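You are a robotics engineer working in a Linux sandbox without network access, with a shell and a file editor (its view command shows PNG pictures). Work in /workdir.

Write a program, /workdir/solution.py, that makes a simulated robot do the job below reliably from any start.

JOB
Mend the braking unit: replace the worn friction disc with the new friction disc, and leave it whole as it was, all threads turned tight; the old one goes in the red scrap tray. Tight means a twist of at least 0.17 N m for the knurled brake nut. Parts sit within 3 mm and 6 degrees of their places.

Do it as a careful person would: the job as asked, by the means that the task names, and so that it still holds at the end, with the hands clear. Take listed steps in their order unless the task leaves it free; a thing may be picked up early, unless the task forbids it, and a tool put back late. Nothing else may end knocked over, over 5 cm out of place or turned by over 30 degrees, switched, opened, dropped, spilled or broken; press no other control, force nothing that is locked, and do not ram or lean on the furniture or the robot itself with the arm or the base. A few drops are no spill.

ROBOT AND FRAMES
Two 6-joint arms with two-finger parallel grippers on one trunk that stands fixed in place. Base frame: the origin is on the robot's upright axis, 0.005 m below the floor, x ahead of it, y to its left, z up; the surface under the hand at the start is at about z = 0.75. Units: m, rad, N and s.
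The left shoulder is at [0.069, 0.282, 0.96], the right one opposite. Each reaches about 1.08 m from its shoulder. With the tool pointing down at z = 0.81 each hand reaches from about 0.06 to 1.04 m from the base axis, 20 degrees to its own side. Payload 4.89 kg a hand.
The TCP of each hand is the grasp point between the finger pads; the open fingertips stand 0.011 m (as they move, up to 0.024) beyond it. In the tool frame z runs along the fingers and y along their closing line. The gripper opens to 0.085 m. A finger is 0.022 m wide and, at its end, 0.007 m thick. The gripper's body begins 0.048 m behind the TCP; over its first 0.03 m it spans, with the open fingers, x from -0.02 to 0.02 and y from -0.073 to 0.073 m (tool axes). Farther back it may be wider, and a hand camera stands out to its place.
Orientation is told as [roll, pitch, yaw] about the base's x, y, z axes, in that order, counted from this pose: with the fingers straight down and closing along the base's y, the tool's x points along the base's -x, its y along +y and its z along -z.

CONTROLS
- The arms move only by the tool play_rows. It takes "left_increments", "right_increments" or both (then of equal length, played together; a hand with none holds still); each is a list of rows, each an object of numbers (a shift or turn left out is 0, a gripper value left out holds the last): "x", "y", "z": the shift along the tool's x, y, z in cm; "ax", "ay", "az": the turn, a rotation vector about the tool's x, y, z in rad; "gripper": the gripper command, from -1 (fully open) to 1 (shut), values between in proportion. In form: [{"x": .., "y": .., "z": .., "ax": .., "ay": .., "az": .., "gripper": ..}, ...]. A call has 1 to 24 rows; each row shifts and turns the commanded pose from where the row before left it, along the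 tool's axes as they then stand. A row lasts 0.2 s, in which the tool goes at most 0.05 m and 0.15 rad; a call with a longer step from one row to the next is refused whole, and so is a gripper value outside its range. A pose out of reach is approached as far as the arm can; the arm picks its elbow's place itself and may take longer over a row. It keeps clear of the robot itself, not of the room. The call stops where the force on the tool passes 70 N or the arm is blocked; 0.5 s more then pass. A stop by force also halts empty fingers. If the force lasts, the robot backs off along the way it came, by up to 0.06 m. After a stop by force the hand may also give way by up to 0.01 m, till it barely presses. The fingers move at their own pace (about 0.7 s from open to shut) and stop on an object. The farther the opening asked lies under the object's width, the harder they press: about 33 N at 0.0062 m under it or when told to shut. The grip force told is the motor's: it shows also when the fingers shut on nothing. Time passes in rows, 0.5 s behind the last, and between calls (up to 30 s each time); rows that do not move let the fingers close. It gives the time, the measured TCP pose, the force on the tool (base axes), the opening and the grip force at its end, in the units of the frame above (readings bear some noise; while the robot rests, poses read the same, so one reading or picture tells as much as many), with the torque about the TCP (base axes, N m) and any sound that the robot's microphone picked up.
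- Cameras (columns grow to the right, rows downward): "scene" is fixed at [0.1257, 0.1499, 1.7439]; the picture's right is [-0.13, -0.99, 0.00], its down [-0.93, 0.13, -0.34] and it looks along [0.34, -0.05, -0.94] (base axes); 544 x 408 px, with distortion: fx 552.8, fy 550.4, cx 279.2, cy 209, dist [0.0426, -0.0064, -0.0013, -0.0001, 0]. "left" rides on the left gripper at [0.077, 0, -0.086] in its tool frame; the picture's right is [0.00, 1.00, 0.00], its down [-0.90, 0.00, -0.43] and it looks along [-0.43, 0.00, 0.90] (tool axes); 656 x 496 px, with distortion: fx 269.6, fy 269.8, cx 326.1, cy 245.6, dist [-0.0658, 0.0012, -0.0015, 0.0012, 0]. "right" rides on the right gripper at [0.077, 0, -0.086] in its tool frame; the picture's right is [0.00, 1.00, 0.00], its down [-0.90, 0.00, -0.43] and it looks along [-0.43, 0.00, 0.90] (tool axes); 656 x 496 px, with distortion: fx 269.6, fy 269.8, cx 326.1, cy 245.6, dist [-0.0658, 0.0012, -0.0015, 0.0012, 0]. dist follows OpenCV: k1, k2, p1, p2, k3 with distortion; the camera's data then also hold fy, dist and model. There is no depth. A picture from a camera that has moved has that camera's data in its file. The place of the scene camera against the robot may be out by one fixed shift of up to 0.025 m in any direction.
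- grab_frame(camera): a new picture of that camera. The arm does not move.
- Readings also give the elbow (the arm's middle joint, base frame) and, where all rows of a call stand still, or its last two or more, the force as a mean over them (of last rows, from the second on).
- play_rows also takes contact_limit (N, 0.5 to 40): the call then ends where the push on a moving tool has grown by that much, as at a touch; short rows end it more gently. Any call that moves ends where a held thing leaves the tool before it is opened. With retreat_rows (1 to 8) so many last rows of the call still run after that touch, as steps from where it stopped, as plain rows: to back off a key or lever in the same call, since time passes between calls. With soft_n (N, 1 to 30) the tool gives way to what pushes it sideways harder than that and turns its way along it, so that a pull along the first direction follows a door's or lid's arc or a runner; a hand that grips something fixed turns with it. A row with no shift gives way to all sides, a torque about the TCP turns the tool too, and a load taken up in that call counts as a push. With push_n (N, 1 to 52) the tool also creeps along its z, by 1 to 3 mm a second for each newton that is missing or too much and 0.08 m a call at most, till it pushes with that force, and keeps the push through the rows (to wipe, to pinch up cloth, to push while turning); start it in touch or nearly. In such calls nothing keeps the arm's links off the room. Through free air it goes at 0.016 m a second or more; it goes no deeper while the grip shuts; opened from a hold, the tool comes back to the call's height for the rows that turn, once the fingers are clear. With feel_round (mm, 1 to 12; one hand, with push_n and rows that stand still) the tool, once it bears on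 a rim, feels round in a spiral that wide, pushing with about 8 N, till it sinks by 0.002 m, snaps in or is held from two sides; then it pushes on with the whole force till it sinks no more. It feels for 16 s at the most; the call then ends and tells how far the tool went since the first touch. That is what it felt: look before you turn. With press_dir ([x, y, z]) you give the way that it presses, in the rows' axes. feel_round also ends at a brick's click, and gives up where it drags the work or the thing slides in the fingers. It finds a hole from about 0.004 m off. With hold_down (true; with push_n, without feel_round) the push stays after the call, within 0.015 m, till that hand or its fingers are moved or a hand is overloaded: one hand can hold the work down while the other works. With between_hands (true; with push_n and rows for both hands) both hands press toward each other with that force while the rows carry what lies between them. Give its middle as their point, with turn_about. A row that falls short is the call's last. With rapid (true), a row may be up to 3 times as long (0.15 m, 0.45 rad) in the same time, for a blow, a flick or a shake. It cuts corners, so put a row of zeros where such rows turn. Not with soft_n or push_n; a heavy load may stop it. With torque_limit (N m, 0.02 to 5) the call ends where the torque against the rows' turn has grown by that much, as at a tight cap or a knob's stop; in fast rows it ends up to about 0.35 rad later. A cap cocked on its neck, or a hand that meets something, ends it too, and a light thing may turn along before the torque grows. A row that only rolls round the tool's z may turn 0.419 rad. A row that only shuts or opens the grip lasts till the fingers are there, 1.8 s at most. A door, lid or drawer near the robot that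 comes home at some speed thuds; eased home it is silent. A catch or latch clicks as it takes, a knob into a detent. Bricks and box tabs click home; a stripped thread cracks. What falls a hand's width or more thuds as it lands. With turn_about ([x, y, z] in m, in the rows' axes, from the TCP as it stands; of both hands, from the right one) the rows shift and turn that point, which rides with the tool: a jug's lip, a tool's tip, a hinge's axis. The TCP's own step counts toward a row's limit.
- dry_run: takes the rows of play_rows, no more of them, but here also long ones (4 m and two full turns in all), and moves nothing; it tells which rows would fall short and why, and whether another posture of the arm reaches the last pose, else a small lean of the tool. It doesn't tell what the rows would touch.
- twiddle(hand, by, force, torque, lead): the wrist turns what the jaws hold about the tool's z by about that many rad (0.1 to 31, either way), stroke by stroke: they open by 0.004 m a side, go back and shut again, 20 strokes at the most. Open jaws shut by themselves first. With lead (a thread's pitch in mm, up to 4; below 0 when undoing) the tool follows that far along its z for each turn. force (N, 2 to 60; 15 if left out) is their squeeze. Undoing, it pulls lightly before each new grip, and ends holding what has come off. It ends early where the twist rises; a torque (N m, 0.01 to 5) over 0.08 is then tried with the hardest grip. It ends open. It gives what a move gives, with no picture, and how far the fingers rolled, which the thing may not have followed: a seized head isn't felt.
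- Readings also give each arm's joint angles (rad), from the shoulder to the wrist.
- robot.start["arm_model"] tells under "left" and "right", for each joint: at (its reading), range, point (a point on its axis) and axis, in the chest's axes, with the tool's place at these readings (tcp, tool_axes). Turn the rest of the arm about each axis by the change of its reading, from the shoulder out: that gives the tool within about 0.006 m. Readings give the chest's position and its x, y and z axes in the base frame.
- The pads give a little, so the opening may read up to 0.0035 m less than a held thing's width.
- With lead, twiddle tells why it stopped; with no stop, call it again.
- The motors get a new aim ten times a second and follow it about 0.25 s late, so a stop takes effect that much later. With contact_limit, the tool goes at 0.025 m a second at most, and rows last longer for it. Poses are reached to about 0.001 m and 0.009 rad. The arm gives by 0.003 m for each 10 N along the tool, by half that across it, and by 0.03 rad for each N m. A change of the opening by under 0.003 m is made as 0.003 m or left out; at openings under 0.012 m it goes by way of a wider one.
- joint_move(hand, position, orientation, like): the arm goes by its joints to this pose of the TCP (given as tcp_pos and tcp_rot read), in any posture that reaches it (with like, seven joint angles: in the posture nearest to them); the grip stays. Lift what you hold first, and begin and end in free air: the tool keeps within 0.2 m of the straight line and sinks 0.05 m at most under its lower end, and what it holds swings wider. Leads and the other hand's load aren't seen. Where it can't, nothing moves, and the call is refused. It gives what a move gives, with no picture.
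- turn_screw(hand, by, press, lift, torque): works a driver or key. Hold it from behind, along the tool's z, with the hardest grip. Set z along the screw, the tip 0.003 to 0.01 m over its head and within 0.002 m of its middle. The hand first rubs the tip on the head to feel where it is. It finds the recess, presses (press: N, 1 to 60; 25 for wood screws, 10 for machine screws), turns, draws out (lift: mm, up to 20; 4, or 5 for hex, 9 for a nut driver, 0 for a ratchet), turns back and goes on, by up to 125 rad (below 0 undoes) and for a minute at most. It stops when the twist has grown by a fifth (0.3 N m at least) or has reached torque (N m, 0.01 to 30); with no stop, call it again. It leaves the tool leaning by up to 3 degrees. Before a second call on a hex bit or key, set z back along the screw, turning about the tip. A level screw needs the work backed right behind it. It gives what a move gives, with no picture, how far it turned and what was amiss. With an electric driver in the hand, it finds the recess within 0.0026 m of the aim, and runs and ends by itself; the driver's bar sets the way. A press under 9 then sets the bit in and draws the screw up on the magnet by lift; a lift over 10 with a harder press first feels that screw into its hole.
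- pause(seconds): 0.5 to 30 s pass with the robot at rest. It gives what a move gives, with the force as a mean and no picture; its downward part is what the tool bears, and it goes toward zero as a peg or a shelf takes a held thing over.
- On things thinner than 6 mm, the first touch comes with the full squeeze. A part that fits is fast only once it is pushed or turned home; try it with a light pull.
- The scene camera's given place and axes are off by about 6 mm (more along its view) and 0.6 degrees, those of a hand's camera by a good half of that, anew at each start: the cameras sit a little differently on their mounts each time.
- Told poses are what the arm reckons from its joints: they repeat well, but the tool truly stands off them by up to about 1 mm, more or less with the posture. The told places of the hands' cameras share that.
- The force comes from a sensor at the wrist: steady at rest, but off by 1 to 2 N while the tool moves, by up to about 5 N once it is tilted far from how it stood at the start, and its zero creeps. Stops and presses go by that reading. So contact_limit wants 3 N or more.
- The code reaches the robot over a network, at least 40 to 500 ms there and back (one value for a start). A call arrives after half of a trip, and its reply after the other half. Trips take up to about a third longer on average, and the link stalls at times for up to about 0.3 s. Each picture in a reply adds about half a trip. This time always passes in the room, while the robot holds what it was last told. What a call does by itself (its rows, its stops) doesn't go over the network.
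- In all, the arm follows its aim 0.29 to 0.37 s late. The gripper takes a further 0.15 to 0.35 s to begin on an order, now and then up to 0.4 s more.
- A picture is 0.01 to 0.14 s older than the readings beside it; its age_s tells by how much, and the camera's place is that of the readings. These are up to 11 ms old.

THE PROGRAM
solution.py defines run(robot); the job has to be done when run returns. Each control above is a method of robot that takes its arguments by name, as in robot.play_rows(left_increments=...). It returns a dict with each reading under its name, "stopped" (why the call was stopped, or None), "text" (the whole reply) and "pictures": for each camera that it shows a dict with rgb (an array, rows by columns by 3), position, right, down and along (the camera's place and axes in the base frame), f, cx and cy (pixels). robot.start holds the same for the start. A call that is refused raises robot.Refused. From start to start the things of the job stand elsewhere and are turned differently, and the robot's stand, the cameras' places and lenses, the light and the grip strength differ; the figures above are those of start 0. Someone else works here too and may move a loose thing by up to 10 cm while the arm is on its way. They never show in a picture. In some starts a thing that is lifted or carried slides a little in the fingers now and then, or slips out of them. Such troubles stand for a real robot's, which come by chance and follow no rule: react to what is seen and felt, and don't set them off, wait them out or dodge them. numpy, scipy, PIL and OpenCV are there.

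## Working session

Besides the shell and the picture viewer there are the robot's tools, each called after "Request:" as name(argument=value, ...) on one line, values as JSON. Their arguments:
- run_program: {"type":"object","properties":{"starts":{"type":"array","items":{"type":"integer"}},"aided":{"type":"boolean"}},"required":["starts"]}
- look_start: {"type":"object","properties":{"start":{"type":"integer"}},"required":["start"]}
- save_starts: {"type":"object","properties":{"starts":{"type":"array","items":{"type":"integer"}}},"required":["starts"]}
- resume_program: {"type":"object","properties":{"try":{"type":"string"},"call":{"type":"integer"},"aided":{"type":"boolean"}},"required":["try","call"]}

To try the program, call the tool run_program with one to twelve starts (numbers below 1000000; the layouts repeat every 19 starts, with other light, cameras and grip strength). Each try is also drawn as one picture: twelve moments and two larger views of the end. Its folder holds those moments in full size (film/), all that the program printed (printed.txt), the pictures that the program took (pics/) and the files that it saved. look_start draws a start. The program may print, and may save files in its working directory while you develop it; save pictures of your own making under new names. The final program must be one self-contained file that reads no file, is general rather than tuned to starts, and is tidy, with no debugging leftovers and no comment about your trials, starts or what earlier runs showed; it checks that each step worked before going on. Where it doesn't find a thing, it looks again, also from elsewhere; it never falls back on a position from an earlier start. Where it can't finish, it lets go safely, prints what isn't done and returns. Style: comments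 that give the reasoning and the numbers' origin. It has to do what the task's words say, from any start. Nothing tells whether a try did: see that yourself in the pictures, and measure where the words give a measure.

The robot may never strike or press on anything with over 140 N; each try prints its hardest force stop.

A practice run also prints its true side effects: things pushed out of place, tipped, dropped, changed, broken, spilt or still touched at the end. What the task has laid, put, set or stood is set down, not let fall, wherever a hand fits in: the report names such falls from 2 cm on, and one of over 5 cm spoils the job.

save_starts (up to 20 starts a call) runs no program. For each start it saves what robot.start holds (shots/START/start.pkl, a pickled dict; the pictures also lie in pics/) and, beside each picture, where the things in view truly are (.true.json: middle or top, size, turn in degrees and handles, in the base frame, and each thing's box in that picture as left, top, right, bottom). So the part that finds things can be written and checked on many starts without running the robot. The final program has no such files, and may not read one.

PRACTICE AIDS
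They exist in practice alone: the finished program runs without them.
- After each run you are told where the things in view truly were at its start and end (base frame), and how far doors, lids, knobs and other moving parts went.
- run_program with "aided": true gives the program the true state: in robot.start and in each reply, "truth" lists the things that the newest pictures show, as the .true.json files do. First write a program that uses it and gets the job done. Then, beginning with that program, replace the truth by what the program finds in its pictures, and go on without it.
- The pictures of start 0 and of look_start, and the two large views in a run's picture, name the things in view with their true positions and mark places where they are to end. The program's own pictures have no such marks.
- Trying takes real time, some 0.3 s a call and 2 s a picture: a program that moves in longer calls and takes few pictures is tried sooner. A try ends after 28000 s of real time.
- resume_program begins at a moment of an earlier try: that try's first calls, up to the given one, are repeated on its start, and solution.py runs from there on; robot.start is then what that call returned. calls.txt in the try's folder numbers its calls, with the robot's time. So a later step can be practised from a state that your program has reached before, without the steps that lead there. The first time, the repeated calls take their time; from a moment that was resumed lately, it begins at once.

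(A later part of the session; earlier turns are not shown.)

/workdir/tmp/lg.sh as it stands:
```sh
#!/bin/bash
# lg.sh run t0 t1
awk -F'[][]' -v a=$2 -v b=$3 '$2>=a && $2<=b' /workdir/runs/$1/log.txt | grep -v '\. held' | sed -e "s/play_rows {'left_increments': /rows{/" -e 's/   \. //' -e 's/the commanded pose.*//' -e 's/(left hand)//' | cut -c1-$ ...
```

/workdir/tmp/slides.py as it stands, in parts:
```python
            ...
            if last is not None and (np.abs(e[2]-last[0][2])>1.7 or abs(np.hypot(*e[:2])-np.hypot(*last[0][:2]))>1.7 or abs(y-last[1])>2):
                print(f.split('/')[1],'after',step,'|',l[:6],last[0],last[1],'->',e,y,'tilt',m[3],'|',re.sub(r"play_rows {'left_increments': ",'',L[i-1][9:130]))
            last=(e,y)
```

```bash
cd /workdir && L(){ awk -F'[][]' -v a=$2 -v b=$3 '$2>=a && $2<=b' runs/$1/log.txt | sed -e "s/play_rows {'left_increments': /rows{/" -e 's/   \. //' -e 's/the commanded pose.*//' -e 's/(left hand)//' | cut -c1-240; }; L 014_start32 95 110; echo; L 014_start22 622 690 | grep -v view; echo; L 014_start22 865 876; echo;  L 014_start0 440 453
```

```text
[97] rows{1} [0.6705, 0.0856, 0.9261] [0.0, 0.004, -0.309] F [-0.7, 0.0, 0.0] Tz 0.0 gap 0.0407 0.1 q6 -0.002 
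[98] rows{4} [0.6724, 0.085, 0.9231] [0.0, 0.004, -0.271] F [-0.5, 0.4, 0.0] Tz 0.01 gap 0.0407 0.0 q6 0.037 
[100] rows{6, 'contact_limit': 8} [0.6719, 0.0852, 0.8906] [0.0, 0.004, -0.271] F [-0.6, 0.3, 0.6] Tz 0.01 gap 0.0407 0.0 q6 0.037 
[102] rows{1} [0.6722, 0.0856, 0.8911] [0.002, 0.004, -0.273] F [4.0, 1.4, 0.5] Tz -0.04 gap 0.0256 44.3 q6 0.035 
[106] rows{12, 'contact_limit': 36} [0.6708, 0.0851, 0.9627] [0.0, 0.004, -0.271] F [-0.2, 0.6, -1.5] Tz -0.01 gap 0.0256 43.3 q6 0.037 ['heard: pop']
[106] held ERR [ 0.2  0.3 -0.3] yaw 0.5 truetilt 0
[106] placing the cover 51 hand [0.516  0.0291 0.8476] y-27.7 t0.0 part [0.5157 0.0293 0.7516] y32.3 t0.0
[107] rows{1} [0.6711, 0.085, 0.9697] [0.0, 0.004, -0.271] F [-0.2, 0.1, -1.4] Tz 0.0 gap 0.0256 43.5 q6 0.037 
[107] held ERR [ 0.5  0.2 -0.3] yaw 0.5 truetilt 0
[109] rows{7} [0.5253, 0.0328, 0.9701] [0.005, -0.009, -0.468] F [-0.5, -0.2, 0.3] Tz 0.01 gap 0.0 28.8 q6 0.005 ['stopped in row 7 : the held thing left the tool; 
[109] held ERR [213.4  47.  120.1] yaw -5.8 truetilt 66
[109] PRINT take the cover off: the cover has slipped out of the fingers

[623] rows{8} [0.8469, 0.4788, 0.8846] [-0.002, -0.001, 0.241] F [0.3, -0.5, 0.4] Tz 0.01 gap 0.0564 0.1 q6 -0.005 
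[626] rows{6} [0.8474, 0.4786, 0.7927] [-0.002, -0.001, 0.243] F [0.4, -1.1, 0.2] Tz 0.03 gap 0.0564 0.1 q6 -0.003 
[628] rows{5, 'contact_limit': 8} [0.8469, 0.4785, 0.7685] [-0.002, -0.001, 0.243] F [0.4, 0.0, 0.2] Tz 0.01 gap 0.0564 0.2 q6 -0.003 
[631] rows{1} [0.8468, 0.4786, 0.7685] [-0.002, -0.001, 0.243] F [0.4, 0.1, 0.5] Tz 0.0 gap 0.0418 40.9 q6 -0.003 
[633] rows{5, 'contact_limit': 20} [0.8469, 0.4784, 0.7885] [-0.002, -0.001, 0.243] F [1.4, -0.5, -3.7] Tz -0.01 gap 0.0418 40.3 q6 -0.003 
[633] held ERR [ 0.3 -0.3 -0.4] yaw -0.1 truetilt 0
[635] rows{5} [0.8464, 0.4781, 0.881] [-0.002, -0.009, 0.243] F [0.0, 0.2, -0.5] Tz 0.0 gap 0.0149 2.0 q6 -0.003 ['stopped in row 5 : the held thing left the tool; 
[635] held ERR [  1.    1.5 112. ] yaw -0.1 truetilt 0
[635] PRINT fit the pressure plate: stopped in row 5 : the held thing left the tool; 
[637] rows{3, 'contact_limit': 15} [0.8464, 0.4781, 0.8911] [-0.002, -0.007, 0.243] F [-0.6, -1.2, -1.1] Tz 0.0 gap 0.0 33.1 q6 -0.003 
[637] held ERR [  0.9   1.4 122.1] yaw -0.1 truetilt 0
[637] PRINT fit the pressure plate: the pressure plate has slipped out of the fingers
[638] rows{1} [0.8464, 0.4781, 0.8912] [-0.002, -0.007, 0.243] F [-0.3, -1.1, -1.2] Tz 0.0 gap 0.0121 0.0 q6 -0.003 
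[641] rows{5, 'contact_limit': 15} [0.8464, 0.4778, 0.9171] [-0.002, -0.007, 0.243] F [1.0, -0.2, 0.1] Tz 0.0 gap 0.0121 0.0 q6 -0.002 
[642] rows{1} [0.8464, 0.4778, 0.917] [-0.002, -0.007, 0.243] F [0.8, -0.2, -0.3] Tz 0.0 gap 0.0707 0.1 q6 -0.002 
[646] rows{12} [0.7317, 0.141, 0.917] [-0.004, -0.002, -0.208] F [0.2, 0.1, -0.9] Tz 0.01 gap 0.0707 0.0 q6 0.0 
[646] unit True [0.7321 0.141  0.738 ] y-110.7 t0.0 q [0.94] ERR [ 0.1 -0.  -0. ] yaw 0.3 truetilt 0
[650] rows{14} [0.8395, 0.4768, 0.9172] [-0.002, 0.003, 1.044] F [0.5, -0.3, -0.2] Tz 0.04 gap 0.0707 0.2 q6 0.798 
[656] rows{17} [0.8398, 0.4766, 0.917] [-0.003, 0.002, -0.555] F [0.4, -0.4, -0.8] Tz 0.03 gap 0.0707 0.1 q6 -0.799 
[656] search the pressure plate [('[0.8401 0.4755 0.7376] y-76.3 t0.0', [0.89, 0.96], 'ERR [ 1.1  0.5 -0.4] yaw -0.3 truetilt 0')]
[666] rows{5} [0.84, 0.4756, 0.8838] [-0.003, 0.002, -0.555] F [0.5, -0.6, 0.2] Tz 0.03 gap 0.0707 0.0 q6 -0.799 
[671] rows{17} [0.8399, 0.4753, 0.8837] [0.003, 0.0, 1.042] F [-0.2, -0.5, -0.2] Tz 0.0 gap 0.0707 0.1 q6 0.801 
[671] inspect the pressure plate True [0.8399 0.4756 0.7376] y-76.2 t0.0 [0.94, 0.89] ERR [ 0.9  0.6 -0.4] yaw -0.2 truetilt 0
[671] grasp the pressure plate [0.     0.007  0.0309] y90.0 t0.0 0.042 hand [0.8467 0.4773 0.7684] y13.8 t0.0 room 0.0111
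[673] rows{1} [0.8399, 0.4752, 0.8838] [0.003, 0.0, 1.042] F [0.2, -0.4, 0.0] Tz 0.01 gap 0.0555 0.0 q6 0.799 
[676] rows{8} [0.8466, 0.4776, 0.8833] [0.001, 0.0, 0.239] F [0.5, -0.2, -0.7] Tz 0.0 gap 0.0555 0.1 q6 -0.003 
[678] rows{6} [0.8464, 0.4774, 0.7914] [0.002, -0.002, 0.241] F [0.2, 0.6, -0.2] Tz 0.03 gap 0.0555 0.1 q6 -0.002 
[681] rows{5, 'contact_limit': 8} [0.8461, 0.4773, 0.7683] [0.002, -0.002, 0.241] F [0.6, -0.5, 0.0] Tz 0.03 gap 0.0555 0.0 q6 -0.002 
[684] rows{1} [0.8461, 0.4772, 0.7685] [0.002, 0.0, 0.241] F [0.4, -1.4, 0.7] Tz -0.01 gap 0.0418 40.2 q6 -0.002 
[686] rows{5, 'contact_limit': 20} [0.8463, 0.477, 0.7882] [0.002, -0.002, 0.241] F [-0.5, -0.2, -2.7] Tz -0.03 gap 0.0418 40.2 q6 -0.002 
[686] held ERR [ 1.1  0.5 -1.1] yaw -0.2 truetilt 0
[688] rows{5} [0.8463, 0.4771, 0.8912] [0.002, -0.002, 0.241] F [0.4, 0.1, -3.3] Tz -0.02 gap 0.0418 40.3 q6 -0.002 
[688] held ERR [ 0.1  0.6 -1.1] yaw -0.2 truetilt 0

[867] rows{6, 'contact_limit': 8} [0.7523, 0.3648, 0.7716] [0.0, -0.002, 0.241] F [0.0, 0.2, 0.7] Tz 0.02 gap 0.0344 0.1 q6 0.127 
[869] rows{1} [0.7524, 0.3648, 0.7717] [0.0, -0.002, 0.241] F [-0.1, 0.1, 0.8] Tz 0.04 gap 0.0201 41.0 q6 0.127 
[871] rows{4, 'contact_limit': 20} [0.7524, 0.365, 0.7833] [0.0, -0.002, 0.241] F [0.4, -0.3, -1.4] Tz -0.01 gap 0.0201 40.8 q6 0.127 
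[871] held ERR [-0.   0.9 -0.7] yaw 0.0 truetilt 0
[873] rows{5} [0.7518, 0.3656, 0.8937] [0.0, -0.002, 0.241] F [0.7, 0.1, -0.9] Tz -0.02 gap 0.0201 40.6 q6 0.126 
[873] held ERR [ 0.4  0.5 -0.3] yaw 0.0 truetilt 0
[875] rows{10} [0.7322, 0.2221, 0.8943] [0.0, -0.005, 0.037] F [-0.6, 0.8, -0.9] Tz -0.02 gap 0.0 32.6 q6 0.131 ['heard: thud', 'stopped in row 6 : the held thing left the tool; 
[875] held ERR [-70.2 -67.9 125.3] yaw -0.0 truetilt 90
[875] PRINT fit and tighten nut 2: nut 2 has slipped out of the fingers

[442] rows{11} [0.454, 0.14, 0.8951] [-0.004, 0.002, -0.336] F [0.4, -0.4, 0.0] Tz 0.0 gap 0.0704 0.1 q6 -0.002 
[442]   view v034 ['take_off', 'locate_unit']
[442] unit True [0.4532 0.1404 0.75  ] y-54.8 t0.0 q [0.92] ERR [-0.8  0.4 -0. ] yaw 0.2 truetilt 0
[442] seated the worn disc True [0.96] ERR [-0.8  0.4 -0. ] yaw 0.2 truetilt 0
[442] grasp the worn disc [0.     0.     0.0344] y30.0 t0.0 0.028 hand [0.4532 0.1404 0.8503] y-24.8 t0.0 room 0.004
[445] rows{1} [0.4541, 0.1399, 0.8951] [-0.004, 0.002, -0.336] F [0.7, -0.3, 0.0] Tz 0.0 gap 0.0425 0.1 q6 -0.002 
[446] rows{5} [0.4534, 0.1408, 0.8726] [0.0, -0.005, -0.433] F [0.2, 0.2, 0.0] Tz 0.0 gap 0.0425 0.0 q6 -0.098 
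[448] rows{5, 'contact_limit': 8} [0.4537, 0.141, 0.8505] [0.0, -0.004, -0.433] F [0.3, 0.4, 1.0] Tz -0.01 gap 0.0425 0.0 q6 -0.098 
[450] rows{1} [0.4533, 0.1409, 0.8498] [0.0, -0.004, -0.433] F [0.0, 0.4, 0.0] Tz 0.0 gap 0.0272 33.3 q6 -0.098 
[452] rows{8, 'contact_limit': 20} [0.4534, 0.1407, 0.8713] [0.0, -0.005, -0.433] F [1.0, 0.0, -0.5] Tz 0.0 gap 0.0 26.7 q6 -0.098 ['stopped in row 3 : the held thing left the tool; 
[452] held ERR [-0.4  0.6 21.5] yaw 0.2 truetilt 0
[452] PRINT put the worn disc in the scrap tray: the worn disc has slipped out of the fingers
[453] rows{1} [0.4535, 0.1405, 0.8714] [0.0, -0.005, -0.433] F [1.0, 0.4, -0.9] Tz -0.01 gap 0.0121 0.0 q6 -0.096 
```

View /workdir/runs/014_start32/film.png

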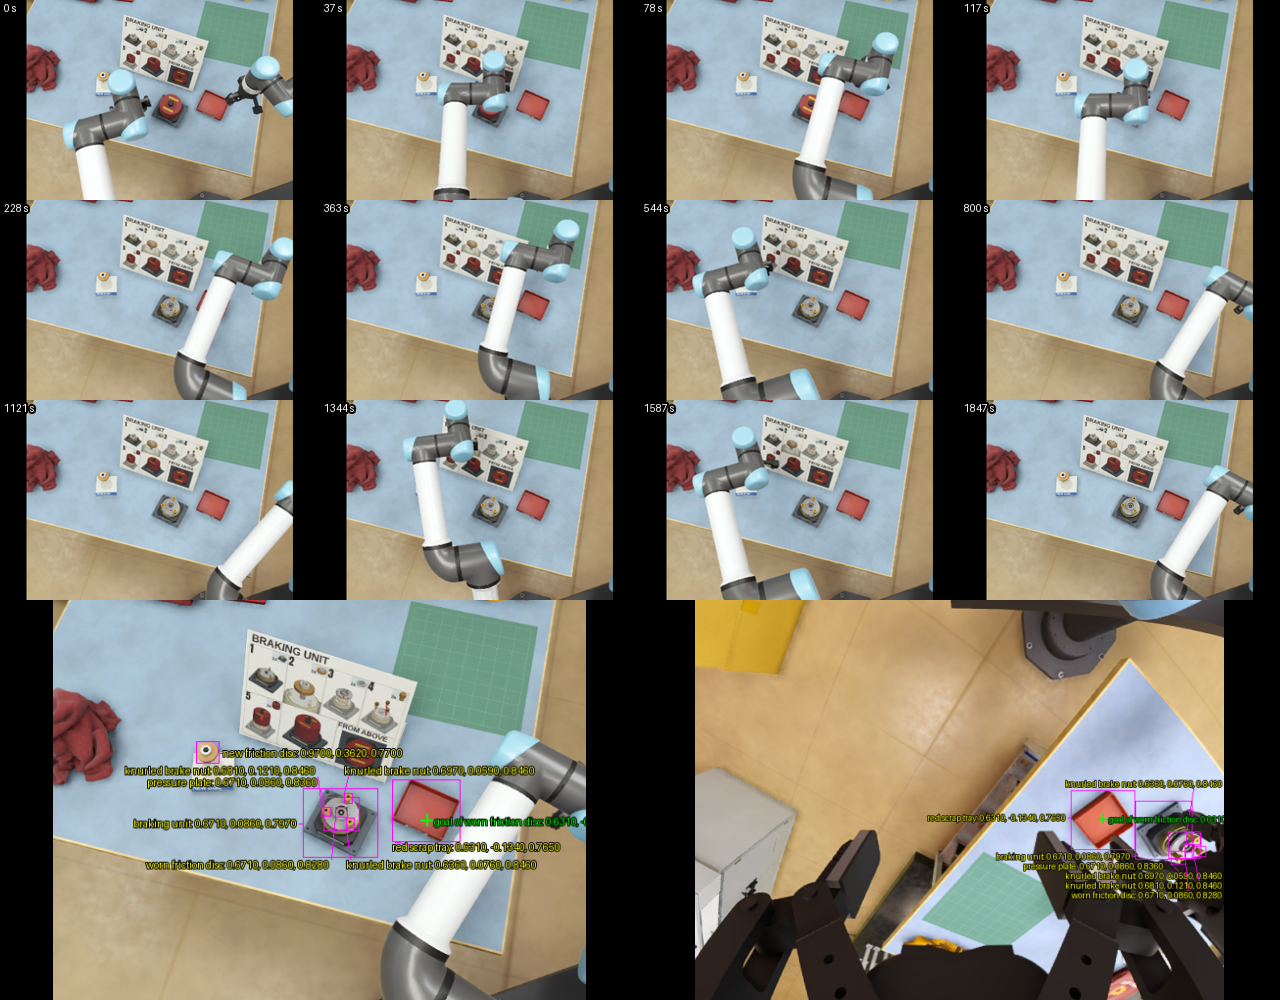

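```bash
cd /workdir && tmp/lg.sh 014_start22 875 1100 300 | grep -v rows; echo; tmp/lg.sh 014_start31 715 900 330 | grep -v rows; echo; tmp/lg.sh 014_start26 818 960 330| grep -v rows; echo; tmp/lg.sh 014_start27 30 120 300| grep -v rows; echo; tmp/lg.sh 014_start0 825 860 300| grep -v rows
```

```text
[875] PRINT fit and tighten nut 2: nut 2 has slipped out of the fingers
[884]   view v067 ['install_nut', 'locate_unit']
[884] unit True [0.732  0.1409 0.738 ] y-110.8 t0.0 q [0.86] ERR [-0.  -0.1 -0. ] yaw 0.2 truetilt 0
[884] rise nut 2 None [0.04]
[888]   view v068 ['locate', 'inspect']
[893]   view v069 ['locate', 'inspect']
[893] search nut 2 []
[893] inspect nut 2 False
[910]   view v070 ['locate', 'survey']
[913]   view v071 ['locate', 'survey']
[913] search nut 2 [('[0.8183 0.2886 0.7455] y1.6 t90.0', [0.57, 0.56], 'ERR [ 3.5  1.  -2.5] yaw 0.0 truetilt 90')]
[931]   view v072 ['locate', 'inspect']
[936]   view v073 ['locate', 'inspect']
[939]   view v074 ['locate', 'inspect']
[944]   view v075 ['locate', 'inspect']
[944] search nut 2 [('[0.815  0.2877 0.7515] y-1.2 t99.1', [0.58, 0.69], 'ERR [0.5 0.4 1.5] yaw 0.0 truetilt 90')]
[944] inspect nut 2 True [0.815  0.2877 0.7515] y-1.2 t99.1 [0.58, 0.69] ERR [0.5 0.4 1.5] yaw 0.0 truetilt 90
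[960]   view v076 ['fetch', 'look_over_table']
[960] grasp nut 2 [ 0.0165 -0.0031  0.02  ] y-10.6 t90.0 0.02 hand [0.7931 0.2924 0.765 ] y-11.9 t9.1 room 0.0027
[968]   view v077 ['fetch', 'pick']
[975] placing nut 2 57 hand [0.6955 0.3036 0.7645] y16.7 t0.0 part [0.7143 0.3092 0.7476] y27.3 t90.0
[982]   view v078 ['park', 'set_down']
[982] grip nut 2 slid True [ 0.0196 -0.0002 -0.0205] y10.7 t82.0 q [0.66] ERR [ 1.1  0.2 -0.8] yaw -0.0 truetilt 81
[982] placing nut 2 57 hand [0.6929 0.303  0.7652] y16.7 t8.0 part [0.7143 0.3092 0.7476] y27.4 t90.0
[999]   view v079 ['locate', 'inspect']
[1004]   view v080 ['locate', 'inspect']
[1004] search nut 2 []
[1004] inspect nut 2 False
[1020]   view v081 ['locate', 'survey']
[1023]   view v082 ['locate', 'survey']
[1023] search nut 2 []
[1038]   view v083 ['locate', 'survey']
[1041]   view v084 ['locate', 'survey']
[1041] search nut 2 []
[1057]   view v085 ['locate', 'survey']
[1060]   view v086 ['locate', 'survey']
[1060] search nut 2 [('[0.7144 0.3087 0.7457] y41.1 t90.0', [0.58, 0.56], 'ERR [ 0.9  0.3 -2.3] yaw -0.0 truetilt 90')]
[1079]   view v087 ['locate', 'inspect']
[1084]   view v088 ['locate', 'inspect']
[1084] search nut 2 []
[1084] inspect nut 2 False
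[1099]   view v089 ['locate', 'survey']

[715]   view v056 ['install_nut', 'locate_unit']
[715] unit True [0.8332 0.1405 0.7535] y-47.1 t0.0 q [0.88] ERR [0.2 0.5 0.5] yaw -0.1 truetilt 0
[715] rise nut 1 -0.05 [0.84]
[715] PRINT nut 1 is down and holds 0.22 N m
[715] === done fit and tighten nut 1 real 735
[717]   view v057 ['install_nut', 'locate_unit']
[717] unit True [0.8331 0.1406 0.7535] y-47.2 t0.0 q [0.89] ERR [0.1 0.6 0.5] yaw -0.2 truetilt 0
[717] rise nut 2 None [0.13]
[721]   view v058 ['locate', 'inspect']
[726]   view v059 ['locate', 'inspect']
[726] inspect nut 2 True [ 0.7409 -0.0676  0.7537] y-26.3 t0.0 [0.96, 0.72] ERR [0.9 0.4 0.7] yaw -0.0 truetilt 0
[726] grasp nut 2 [0.     0.     0.0338] y-0.0 t0.0 0.02 hand [ 0.7409 -0.0676  0.7875] y-26.3 t0.0 room 0.0112
[732]   view v060 ['fetch', 'pick']
[732] PRINT fit and tighten nut 2: nut 2 has been moved
[743]   view v061 ['install_nut', 'locate_unit']
[743] unit True [0.833  0.1407 0.7535] y-47.2 t0.0 q [0.89] ERR [0.  0.7 0.5] yaw -0.2 truetilt 0
[743] rise nut 2 None [0.1]
[746]   view v062 ['locate', 'inspect']
[750]   view v063 ['locate', 'inspect']
[750] search nut 2 [('[ 0.7086 -0.1692  0.7644] y-16.1 t90.0', [0.93, 0.58], 'ERR [0.9 1.2 1.4] yaw 0.0 truetilt 90')]
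[758]   view v064 ['locate', 'inspect']
[763]   view v065 ['locate', 'inspect']
[763] inspect nut 2 True [ 0.7084 -0.1699  0.7631] y-15.5 t90.0 [0.76, 0.65] ERR [0.8 0.5 0.1] yaw 0.0 truetilt 90
[768]   view v066 ['fetch', 'look_over_table']
[768] grasp nut 2 [-0.0119 -0.0118  0.02  ] y44.7 t90.0 0.02 hand [ 0.7259 -0.1601  0.7799] y29.2 t0.0 room 0.0036
[776]   view v067 ['fetch', 'pick']
[782] placing nut 2 27 hand [ 0.7558 -0.0305  0.7803] y171.5 t0.0 part [ 0.7759 -0.0335  0.7631] y126.7 t90.0
[794]   view v068 ['park', 'set_down']
[794] grip nut 2 slid False [-0.0205  0.0001 -0.0173] y-44.7 t90.0 q [0.44] ERR [-0.3  1.1  0.1] yaw -0.0 truetilt 90
[810]   view v069 ['locate', 'inspect']
[814]   view v070 ['locate', 'inspect']
[814] search nut 2 []
[814] inspect nut 2 False
[828]   view v071 ['locate', 'survey']
[830]   view v072 ['locate', 'survey']
[830] search nut 2 [('[ 0.779  -0.0343  0.7617] y126.4 t90.0', [0.57, 0.6], 'ERR [ 2.1  0.6 -1.3] yaw -0.0 truetilt 90')]
[847]   view v073 ['locate', 'inspect']
[852]   view v074 ['locate', 'inspect']
[852] inspect nut 2 True [ 0.7767 -0.0338  0.7649] y124.7 t92.6 [0.61, 0.75] ERR [-0.1  1.1  1.3] yaw 0.0 truetilt 90
[858]   view v075 ['fetch', 'look_over_table']
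[858] grasp nut 2 [-0.0114 -0.0124  0.0291] y47.3 t45.0 0.02 hand [ 0.7472 -0.0296  0.7804] y172.0 t47.6 room 0.0034
[870]   view v076 ['fetch', 'pick']
[876] placing nut 2 28 hand [ 0.7066 -0.1187  0.7827] y-30.7 t45.0 part [ 0.721  -0.1273  0.7535] y-78.0 t0.0
[887]   view v077 ['park', 'set_down']
[887] grip nut 2 slid False [-0.0083  0.0003 -0.0325] y-47.3 t45.0 q [0.68] ERR [-0.7  1.1  0.5] yaw 0.0 truetilt 3

[818]   view v062 ['install_nut', 'locate_unit']
[818] unit True [0.4692 0.1107 0.7554] y-124.3 t0.0 q [0.86] ERR [0.2 0.7 0.4] yaw -0.3 truetilt 0
[818] rise nut 2 -0.04 [0.86]
[818] PRINT nut 2 is down and holds 0.21 N m
[818] === done fit and tighten nut 2 real 894
[820]   view v063 ['install_nut', 'locate_unit']
[820] unit True [0.4694 0.1103 0.7554] y-124.4 t0.0 q [0.9] ERR [0.4 0.3 0.4] yaw -0.4 truetilt 0
[820] rise nut 3 None [0.07]
[824]   view v064 ['locate', 'inspect']
[828]   view v065 ['locate', 'inspect']
[828] inspect nut 3 True [ 0.358  -0.1413  0.7557] y-58.9 t0.0 [0.96, 0.88] ERR [-0.  -0.3  0.7] yaw -0.0 truetilt 0
[828] grasp nut 3 [0.     0.     0.0338] y15.0 t0.0 0.02 hand [ 0.358  -0.1413  0.7895] y-43.9 t0.0 room 0.0113
[835]   view v066 ['fetch', 'pick']
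[835] PRINT fit and tighten nut 3: nut 3 has been moved
[846]   view v067 ['install_nut', 'locate_unit']
[846] unit True [0.4692 0.1102 0.7554] y-124.4 t0.0 q [0.91] ERR [0.2 0.2 0.4] yaw -0.4 truetilt 0
[846] rise nut 3 None [0.07]
[849]   view v068 ['locate', 'inspect']
[854]   view v069 ['locate', 'inspect']
[854] search nut 3 [('[ 0.4357 -0.0595  0.7667] y-58.9 t90.0', [0.65, 0.79], 'ERR [-0.9 -0.7  1.7] yaw -0.0 truetilt 90')]
[862]   view v070 ['locate', 'inspect']
[866]   view v071 ['locate', 'inspect']
[866] inspect nut 3 True [ 0.4364 -0.0586  0.7661] y-56.7 t95.0 [0.63, 0.61] ERR [ 0.1  0.1 -0. ] yaw -0.0 truetilt 90
[871]   view v072 ['fetch', 'look_over_table']
[871] grasp nut 3 [-0.0078  0.0149  0.02  ] y-62.6 t90.0 0.02 hand [ 0.426  -0.0773  0.7811] y-119.2 t5.0 room 0.002
[880]   view v073 ['fetch', 'pick']
[885] placing nut 3 83 hand [0.3375 0.004  0.7816] y154.4 t0.0 part [ 0.3547 -0.0043  0.765 ] y-143.0 t90.0
[893]   view v074 ['park', 'set_down']
[893] grip nut 3 slid False [-0.0196  0.0002 -0.0166] y62.6 t90.0 q [0.65] ERR [-0.  -0.8  1.1] yaw 0.0 truetilt 84
[908]   view v075 ['locate', 'inspect']
[913]   view v076 ['locate', 'inspect']
[913] inspect nut 3 True [ 0.3543 -0.0036  0.766 ] y-142.2 t92.6 [0.67, 0.56] ERR [-0.4  0.1  0.4] yaw 0.0 truetilt 90
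[918]   view v077 ['fetch', 'look_over_table']
[918] grasp nut 3 [-0.0075  0.0151  0.0291] y-63.7 t45.0 0.02 hand [0.3274 0.0094 0.7815] y154.2 t47.6 room 0.0026
[930]   view v078 ['fetch', 'pick']
[935] placing nut 3 77 hand [ 0.3499 -0.113   0.7843] y-48.7 t45.0 part [ 0.3612 -0.1258  0.7554] y15.0 t0.0
[946]   view v079 ['park', 'set_down']
[946] grip nut 3 slid False [-0.0079  0.0002 -0.0325] y63.7 t45.0 q [0.65] ERR [0.1 1.  0.8] yaw -0.0 truetilt 3
[960]   view v080 ['locate', 'inspect']

[30]   view v005 ['attempt', 'calibrate']
[34]   view v006 ['attempt', 'calibrate']
[40]   view v007 ['calibrate', 'touch_knob']
[48] calibrated [ 0.0001 -0.0018  0.0086] [-0.004   0.0011  0.0008] table 0.737 ERR [-0.4 -0.  -0. ] yaw 0.2 truetilt 0
[48] === done find the unit real 39
[54]   view v008 ['locate', 'survey']
[57]   view v009 ['locate', 'survey']
[57] search the new disc [('[1.1063 0.2319 0.7434] y3.9 t0.0', [0.6, 0.77], 'ERR [-1.7 -0.1 -1.6] yaw 5.9 truetilt 0')]
[63]   view v010 ['locate', 'inspect']
[68]   view v011 ['locate', 'inspect']
[68] search the new disc []
[68] inspect the new disc False
[73]   view v012 ['locate', 'survey']
[75]   view v013 ['locate', 'survey']
[75] search the new disc []
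[81]   view v014 ['locate', 'survey']
[84]   view v015 ['locate', 'survey']
[84] search the new disc [('[1.1097 0.232  0.7446] y10.8 t0.0', [0.65, 0.72], 'ERR [ 1.7 -0.  -0.4] yaw 12.8 truetilt 0')]
[90]   view v016 ['locate', 'inspect']
[94]   view v017 ['locate', 'inspect']
[94] search the new disc []
[94] inspect the new disc False
[100]   view v018 ['locate', 'survey']
[102]   view v019 ['locate', 'survey']
[102] search the new disc []
[107]   view v020 ['locate', 'survey']
[109]   view v021 ['locate', 'survey']
[109] search the new disc []
[114]   view v022 ['locate', 'survey']
[116]   view v023 ['locate', 'survey']
[116] search the new disc [('[1.1072 0.2314 0.7428] y2.1 t0.0', [0.6, 0.82], 'ERR [-0.8 -0.6 -2.2] yaw 4.1 truetilt 0')]

[825]   view v065 ['install_nut', 'locate_unit']
[825] unit True [0.4535 0.1405 0.75  ] y-54.7 t0.0 q [0.9] ERR [-0.5  0.5 -0. ] yaw 0.3 truetilt 0
[825] rise nut 2 0.3 [0.95]
[825] PRINT nut 2 is down and holds 0.21 N m
[825] === done fit and tighten nut 2 real 889
[826]   view v066 ['install_nut', 'locate_unit']
[826] unit True [0.4535 0.1406 0.75  ] y-54.7 t0.0 q [0.93] ERR [-0.5  0.6 -0. ] yaw 0.3 truetilt 0
[826] rise nut 3 None [0.01]
[830]   view v067 ['locate', 'inspect']
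[834]   view v068 ['locate', 'inspect']
[834] inspect nut 3 True [0.3547 0.0076 0.7496] y-39.3 t0.0 [0.96, 0.85] ERR [-0.3  0.6 -0.4] yaw -0.0 truetilt 0
[834] grasp nut 3 [0.     0.     0.0338] y0.0 t0.0 0.02 hand [0.3547 0.0076 0.7835] y-39.3 t0.0 room 0.0107
[841]   view v069 ['fetch', 'pick']
[854]   view v070 ['start_thread', 'lower_on']
[854] grip nut 3 slid True [ 0.      0.     -0.0336] y-0.0 t0.0 q [0.16] ERR [-0.4  0.7 13.4] yaw 0.0 truetilt 0
[854] PRINT fit and tighten nut 3: nut 3 has slid in the fingers
```

```bash
cd /workdir && cat build.sh && wc -l dev/p*.py && cat dev/p0_head.py dev/p1_shapes.py dev/p1b_kinds.py
```

```text
#!/bin/bash
cd /workdir
cat dev/p0_head.py dev/p1_shapes.py dev/p1b_kinds.py dev/p2_vision.py dev/p3_arm.py dev/p4_find.py dev/p5_handle.py dev/p6_job.py > dev/core.py
cp dev/core.py solution.py
for f in "$@"; do cat dev/$f.py >> solution.py; done
python3 -m py_compile solution.py
   74 dev/p0_head.py
   99 dev/p1_shapes.py
  128 dev/p1b_kinds.py
  277 dev/p2_vision.py
  176 dev/p3_arm.py
  293 dev/p4_find.py
  220 dev/p5_handle.py
  307 dev/p6_job.py
 1574 total
"""Mend the braking unit: swap the worn friction disc for the new one.

The leaflet gives the stack, bottom to top: hex shaft and three studs, friction disc, pressure
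plate, three knurled nuts, red cover.  The left hand takes it apart from the top, parks the parts
on bare table, sets the worn disc in the scrap tray and builds the stack up again.

Everything is located by fitting the known outlines of the parts to edges in the hand camera's
pictures, afresh before each grasp and each placing, since things may be moved and may slip.
Poses are 4 x 4 matrices.  A part's frame lies in the middle of its foot, with z up its axis.
"""
from collections import namedtuple
from functools import partial
from itertools import chain, product

import cv2
import numpy as np
from scipy.spatial.transform import Rotation

UP = np.array([0.0, 0.0, 1.0])


# ---------------------------------------------------------------------------------------- poses

def pose(position=(0, 0, 0), turn=(0, 0, 0)):
    """The pose with this position and rotation vector."""
    result = np.eye(4)
    result[:3, :3] = Rotation.from_rotvec(np.array(turn, float)).as_matrix()
    result[:3, 3] = position
    return result


def upright(position, yaw=0.0):
    return pose(position, (0, 0, yaw))


def raised(frame, height):
    return pose((0, 0, height)) @ frame


def apply(frame, points):
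    return np.asarray(points, float) @ frame[:3, :3].T + frame[:3, 3]


def relative(frame, other):
    """The pose `other` as seen from `frame`."""
    return np.linalg.solve(frame, other)


def turn_of(frame):
    return Rotation.from_matrix(frame[:3, :3]).as_rotvec()


def tilt_of(frame):
    return float(np.arccos(np.clip(frame[2, 2], -1, 1)))


def yaw_of(frame):
    """The turn about the frame's own z that is left when its tilt is taken out."""
    return float(np.arctan2(frame[1, 0] - frame[0, 1], frame[0, 0] + frame[1, 1]))


def tipping(frame, tilt):
    """The least turn that gives the frame's z this tilt."""
    way = np.arctan2(frame[1, 2], frame[0, 2])
    return (tilt - tilt_of(frame)) * np.array([-np.sin(way), np.cos(way), 0])


def wrap(angle, period=2 * np.pi):
    return (angle + period / 2) % period - period / 2


def flat_distance(frame, other):
    return float(np.linalg.norm(frame[:2, 3] - other[:2, 3]))


# ---------------------------------------------------------------------------------------- shapes
# Sizes (m) are the parts' own, measured with the jaws and in calibrated pictures.

# How the colour inside an outline differs from the colour outside it, as RGB weights.
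ANY = (0, 0, 0)
DARKER = (-0.58, -0.58, -0.58)
GREENER = (0, 1, 0)
BLUER = (0, 0, 1)
REDDER = (0.82, -0.41, -0.41)
YELLOWER = (0.55, 0.25, -0.8)


def ring(radius, z, tint=ANY, at=(0, 0), count=48, facing=1):
    """Samples of a circle, one a row: point, outward normal, tint, facing.

    `facing` is 1 for the rim of a top face, -1 for that of an underside, and 0 on a smooth flank.
    """
    angles = (np.arange(count) + 0.5) * 2 * np.pi / count
    normals = np.c_[np.cos(angles), np.sin(angles), np.zeros(count)]
    return np.c_[normals * radius + (*at, z), normals, np.tile((*tint, facing), (count, 1))]


def flank(radius, foot, top, tint=ANY, count=5):
    """Samples all over a cylinder's side; those on its skyline serve as outline."""
    heights = foot + (np.arange(count) + 0.5) * (top - foot) / count
    return np.vstack([ring(radius, z, tint, facing=0) for z in heights])


def polygon(corners, z, tint=ANY, spacing=0.004):
    """Samples of a counter-clockwise polygon, keeping off the corners, which pictures blur."""
    corners = np.array(corners, float)
    rows = []
    for a, b in zip(corners, np.roll(corners, -1, axis=0)):
        length = np.linalg.norm(b - a)
        along = (b - a) / length
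        for s in np.linspace(0.0014, length - 0.0014, max(3, round(length / spacing))):
            rows.append([*(a + along * s), z, along[1], -along[0], 0, *tint, 1])
    return np.array(rows)


def rectangle(half_x, half_y, y=0.0):
    return [(half_x, y - half_y), (half_x, y + half_y), (-half_x, y + half_y), (-half_x, y - half_y)]


def on_circle(radius, count):
    """Points spaced evenly round a circle, the first on the y axis."""
    angles = np.pi / 2 + np.arange(count) * 2 * np.pi / count
    return radius * np.c_[np.cos(angles), np.sin(angles)]


def distances(points, solids, frame):
    """How far points lie outside of solids that stand in a frame.

    A solid is a cylinder (x, y, radius, foot, top); two half widths more make it a rounded box.
    """
    points = apply(np.linalg.inv(frame), points)
    result = np.inf
    for x, y, radius, foot, top, *half in solids:
        beside = np.linalg.norm(np.maximum(np.abs(points[:, :2] - (x, y)) - (half or 0), 0), axis=1) - radius
        over = np.maximum(foot - points[:, 2], points[:, 2] - top)
        result = np.minimum(result, np.where(np.minimum(beside, over) > 0, np.hypot(beside, over),
                                             np.maximum(beside, over)))
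    return result


class Shape:
    """Outlines to look for, and the cylinders (x, y, radius, foot, top) that can hide them."""

    def __init__(self, outlines, solids):
        self.points, self.normals, self.tints, self.facing = np.hsplit(np.vstack(outlines), (3, 6, 9))
        self.tangents = np.where(self.facing, np.cross(UP, self.normals), UP)
        self.solids = solids

    def outline(self, eye):
        """The samples that show as edges to an eye in the shape's frame, and their ways outward."""
        rays = eye - self.points
        rays /= np.linalg.norm(rays, axis=1, keepdims=True)
        skyline = np.abs((rays * self.normals).sum(1)) < np.pi / 48 * np.hypot(rays[:, 0], rays[:, 1])
        end_on = np.abs((rays * self.tangents).sum(1)) > 0.93
        index = np.flatnonzero((skyline | (self.facing[:, 0] != 0)) & ~end_on)
        index = index[~self.hides(self.points[index], eye)]
        turned_away = (self.facing != 0) & (self.facing * rays[:, 2:] < 0.1)
        return index, np.where(turned_away, self.facing * UP, self.normals)[index]

    def hides(self, points, eye):
        """Which points are hidden from the eye by this shape; both in the shape's frame."""
        rays = eye - points
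        rise = np.where(np.abs(rays[:, 2]) < 1e-9, 1e-9, rays[:, 2])
        hidden = np.zeros(len(points), bool)
        for x, y, radius, foot, top in self.solids:
            a, b = (foot - points[:, 2]) / rise, (top - points[:, 2]) / rise
            enter, leave = np.maximum(np.minimum(a, b), 0), np.maximum(a, b)
            start = points[:, :2] - (x, y)
            nearest = -(start * rays[:, :2]).sum(1) / ((rays[:, :2] ** 2).sum(1) + 1e-12)
            nearest = np.clip(nearest, enter, leave)[:, None]
            miss = np.linalg.norm(start + nearest * rays[:, :2], axis=1)
            hidden |= (leave > 1e-4) & (miss < radius - 0.0002)
        return hidden


def ramp(values, low, high):
    return np.clip((values - low) / (high - low), 0, 1)


def shares(colours):
    """Red, green and blue as shares of their sum, which light and shade leave alone."""
    return colours / (colours.sum(-1, keepdims=True) + 15)


# How likely a colour is to be a thing's.  The limits are wide, since the colours shift from start
# to start; colours only propose and veto, and outlines decide.

def red(colours):
    r, g, b = np.moveaxis(shares(colours), -1, 0)
    return ramp(r - np.maximum(g, b), 0.06, 0.14) * ramp(g - b, 0.16, 0.1)


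def golden(colours):
    r, g, b = np.moveaxis(shares(colours), -1, 0)
    return ramp(np.minimum(r, g) - b, 0.01, 0.07)


def grey(colours):
    r, g, b = np.moveaxis(shares(colours), -1, 0)
    return ramp(r - b, 0.14, 0.08)


class Kind:
    """What a thing looks like, and how it can be held.

    rounds, marks: outlines that do not, and that do, show its turn; period: the turn after which
    it looks the same; colour, radius, middle: colour, size and height of its bulk; grips: width,
    height and slope of the lines along which the jaws can take it, the best first; rests: the
    tilts at which it stays put.
    """

    def __init__(self, rounds, marks, solids, period, colour, radius, middle, grips=(), rests=(0,)):
        self.rounds = Shape(rounds, solids) if rounds else None
        self.shape = Shape(rounds + marks, solids)
        self.height = max(solid[4] for solid in solids)
        self.period, self.colour, self.radius, self.middle = period, colour, radius, middle * UP
        self.grips, self.rests = grips, rests

    def extent(self, frame):
        """The heights of the lowest and the highest point of such a thing in this pose."""
        heights = [apply(frame, (x, y, z))[2] + side * radius * np.sin(tilt_of(frame))
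                   for x, y, radius, *ends in self.shape.solids for z in ends for side in (-1, 1)]
        return min(heights), max(heights)


STUDS = on_circle(0.037, 3)
HEXAGON = on_circle(0.0083, 6)      # the shaft's corners point at the studs

# Heights over the table at which each part's foot sits in the unit.
COVER_SEAT, DISC_SEAT, PLATE_SEAT, NUT_SEAT = 0.043, 0.066, 0.075, 0.081
STUD_TOP = 0.090
NUT_WIDTH = 0.020
THREAD, PITCH = 0.006, 0.001        # a nut runs six turns, and then stands on the stud's point
TRAY_FLOOR = 0.004
STANDS, LIES, HEADSTAND = 0.0, np.pi / 2, np.pi

COVER_TOP = [ring(0.0523, 0.0705, REDDER, count=72),
             *[polygon(rectangle(0.025, 0.0045, y), 0.0722, GREENER) for y in (-0.03, 0.03)]]
COVER = Kind([COVER_TOP[0], flank(0.0525, 0, 0.07, REDDER, 12), ring(0.0523, 0.0005, REDDER, facing=-1),
              flank(0.0133, 0.073, 0.091, DARKER), ring(0.0128, 0.072, DARKER, count=24, facing=-1)],
             COVER_TOP[1:],
             [(0, 0, 0.0523, 0.0005, 0.0705), (0, 0, 0.0128, 0.07, 0.092)],
             np.pi, red, 0.0525, 0.05, [(0.026, 0.0825, 0)], (STANDS, LIES))
NUT = Kind([ring(0.0097, 0.0254, YELLOWER, count=32), ring(0.0032, 0.026, DARKER, count=20),
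            flank(0.0096, 0.014, 0.026, YELLOWER), ring(0.0096, 0.0145, count=20, facing=-1),
            flank(0.0065, 0, 0.014, YELLOWER, 7), ring(0.0064, 0, YELLOWER, count=24, facing=-1),
            ring(0.0032, 0, DARKER, count=20, facing=-1)], [],
           [(0, 0, 0.0065, 0, 0.015), (0, 0, 0.0096, 0.0145, 0.0254), (0, 0, 0.003, 0.02, 0.026)],
           None, golden, 0.011, 0.015, [(NUT_WIDTH, 0.02, 0), (0.026, 0.013, LIES)], (STANDS, LIES, HEADSTAND))
PLATE = Kind([ring(0.0429, 0.006), ring(0.0154, 0.018, count=36), ring(0.0206, 0.018, count=24),
              ring(0.021, 0.006, count=24, facing=-1)],
             [ring(0.0036, 0.006, at=stud, count=12) for stud in STUDS],
             [(0, 0, 0.043, 0, 0.006), (0, 0, 0.0206, 0.006, 0.018)],
             2 * np.pi / 3, grey, 0.043, 0.006, [(0.042, 0.012, 0)])
TRAY = Kind([], [polygon(rectangle(0.07, 0.06), 0.025, REDDER, 0.006)], [(0, 0, 0.06, 0, TRAY_FLOOR)],
            np.pi, red, 0.068, 0.02)


def disc_kind(colour, lining, hub):
    return Kind([ring(0.0289, 0.009, lining), ring(0.0289, 0.0005, lining, facing=-1),
                 ring(0.0141, 0.02, hub, count=36), flank(0.014, 0.009, 0.02, hub),
                 ring(0.0077, 0, count=24, facing=-1)],
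                [polygon(HEXAGON, 0.02, DARKER, 0.0014)],
                [(0, 0, 0.029, 0.0005, 0.009), (0, 0, 0.014, 0.009, 0.02)],
                np.pi / 3, colour, 0.029, 0.008, [(0.028, 0.0145, 0), (0.058, 0.0045, 0)],
                (STANDS, LIES, HEADSTAND))


NEW_DISC = disc_kind(golden, YELLOWER, BLUER)
WORN_DISC = disc_kind(grey, ANY, ANY)


# What is fixed to the unit, for the hand to keep off: base, flange, body, armature, shaft, studs.
UNIT_SOLIDS = [(0, 0, 0.005, 0, 0.016, (0.07, 0.06)), (0, 0, 0.02, 0, COVER_SEAT, (0.035, 0.035)),
               (0, 0, 0.0486, 0, 0.06), (0, 0, 0.0425, 0, DISC_SEAT), (0, 0, 0.008, 0, 0.086),
               *[(*stud, 0.0045, 0, STUD_TOP) for stud in STUDS]]


def unit_kind(disc, plate, nuts):
    """The open unit, with or without disc and plate, and with nuts on the studs listed."""
    flange = [(x * np.cos(a) - y * np.sin(a), x * np.sin(a) + y * np.cos(a))
              for a in np.arange(4) * np.pi / 2 for x, y in ((0.0552, -0.041), (0.0552, 0.041))]
    rounds = [ring(0.0486, 0.0593, YELLOWER)]
    marks = [polygon(flange, 0.0415, DARKER, 0.009)]
    marks += [ring(0.0038, 0.0158, DARKER, bolt, 12) for bolt in rectangle(0.0657, 0.0557)]
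    solids = [(0, 0, 0.055, 0.012, 0.041), (0, 0, 0.0486, 0.041, 0.0593), (0, 0, 0.0425, 0.06, 0.066)]
    if plate:
        rounds += [ring(0.043, NUT_SEAT), ring(0.0155, PLATE_SEAT + PLATE.height, DARKER)]
        solids += [(0, 0, 0.043, PLATE_SEAT, NUT_SEAT), (0, 0, 0.021, NUT_SEAT, 0.086)]
    else:
        rounds += [ring(0.0425, DISC_SEAT, BLUER)]
        solids += [(*stud, 0.0045, DISC_SEAT, STUD_TOP) for stud in STUDS]
    if disc:
        marks += [polygon(HEXAGON, DISC_SEAT + NEW_DISC.height, DARKER, 0.0014)]
    else:
        marks += [ring(0.0032, 0.0844, count=24)]   # the bright end of the shaft
    for stud in STUDS[sorted(nuts)]:
        marks += [ring(0.0033, NUT_SEAT + NUT.height, DARKER, stud, 24)]
        solids += [(*stud, 0.01, NUT_SEAT, NUT_SEAT + NUT.height)]
    return Kind(rounds, marks, solids, np.pi, grey, 0.043, NUT_SEAT if plate else DISC_SEAT)
```

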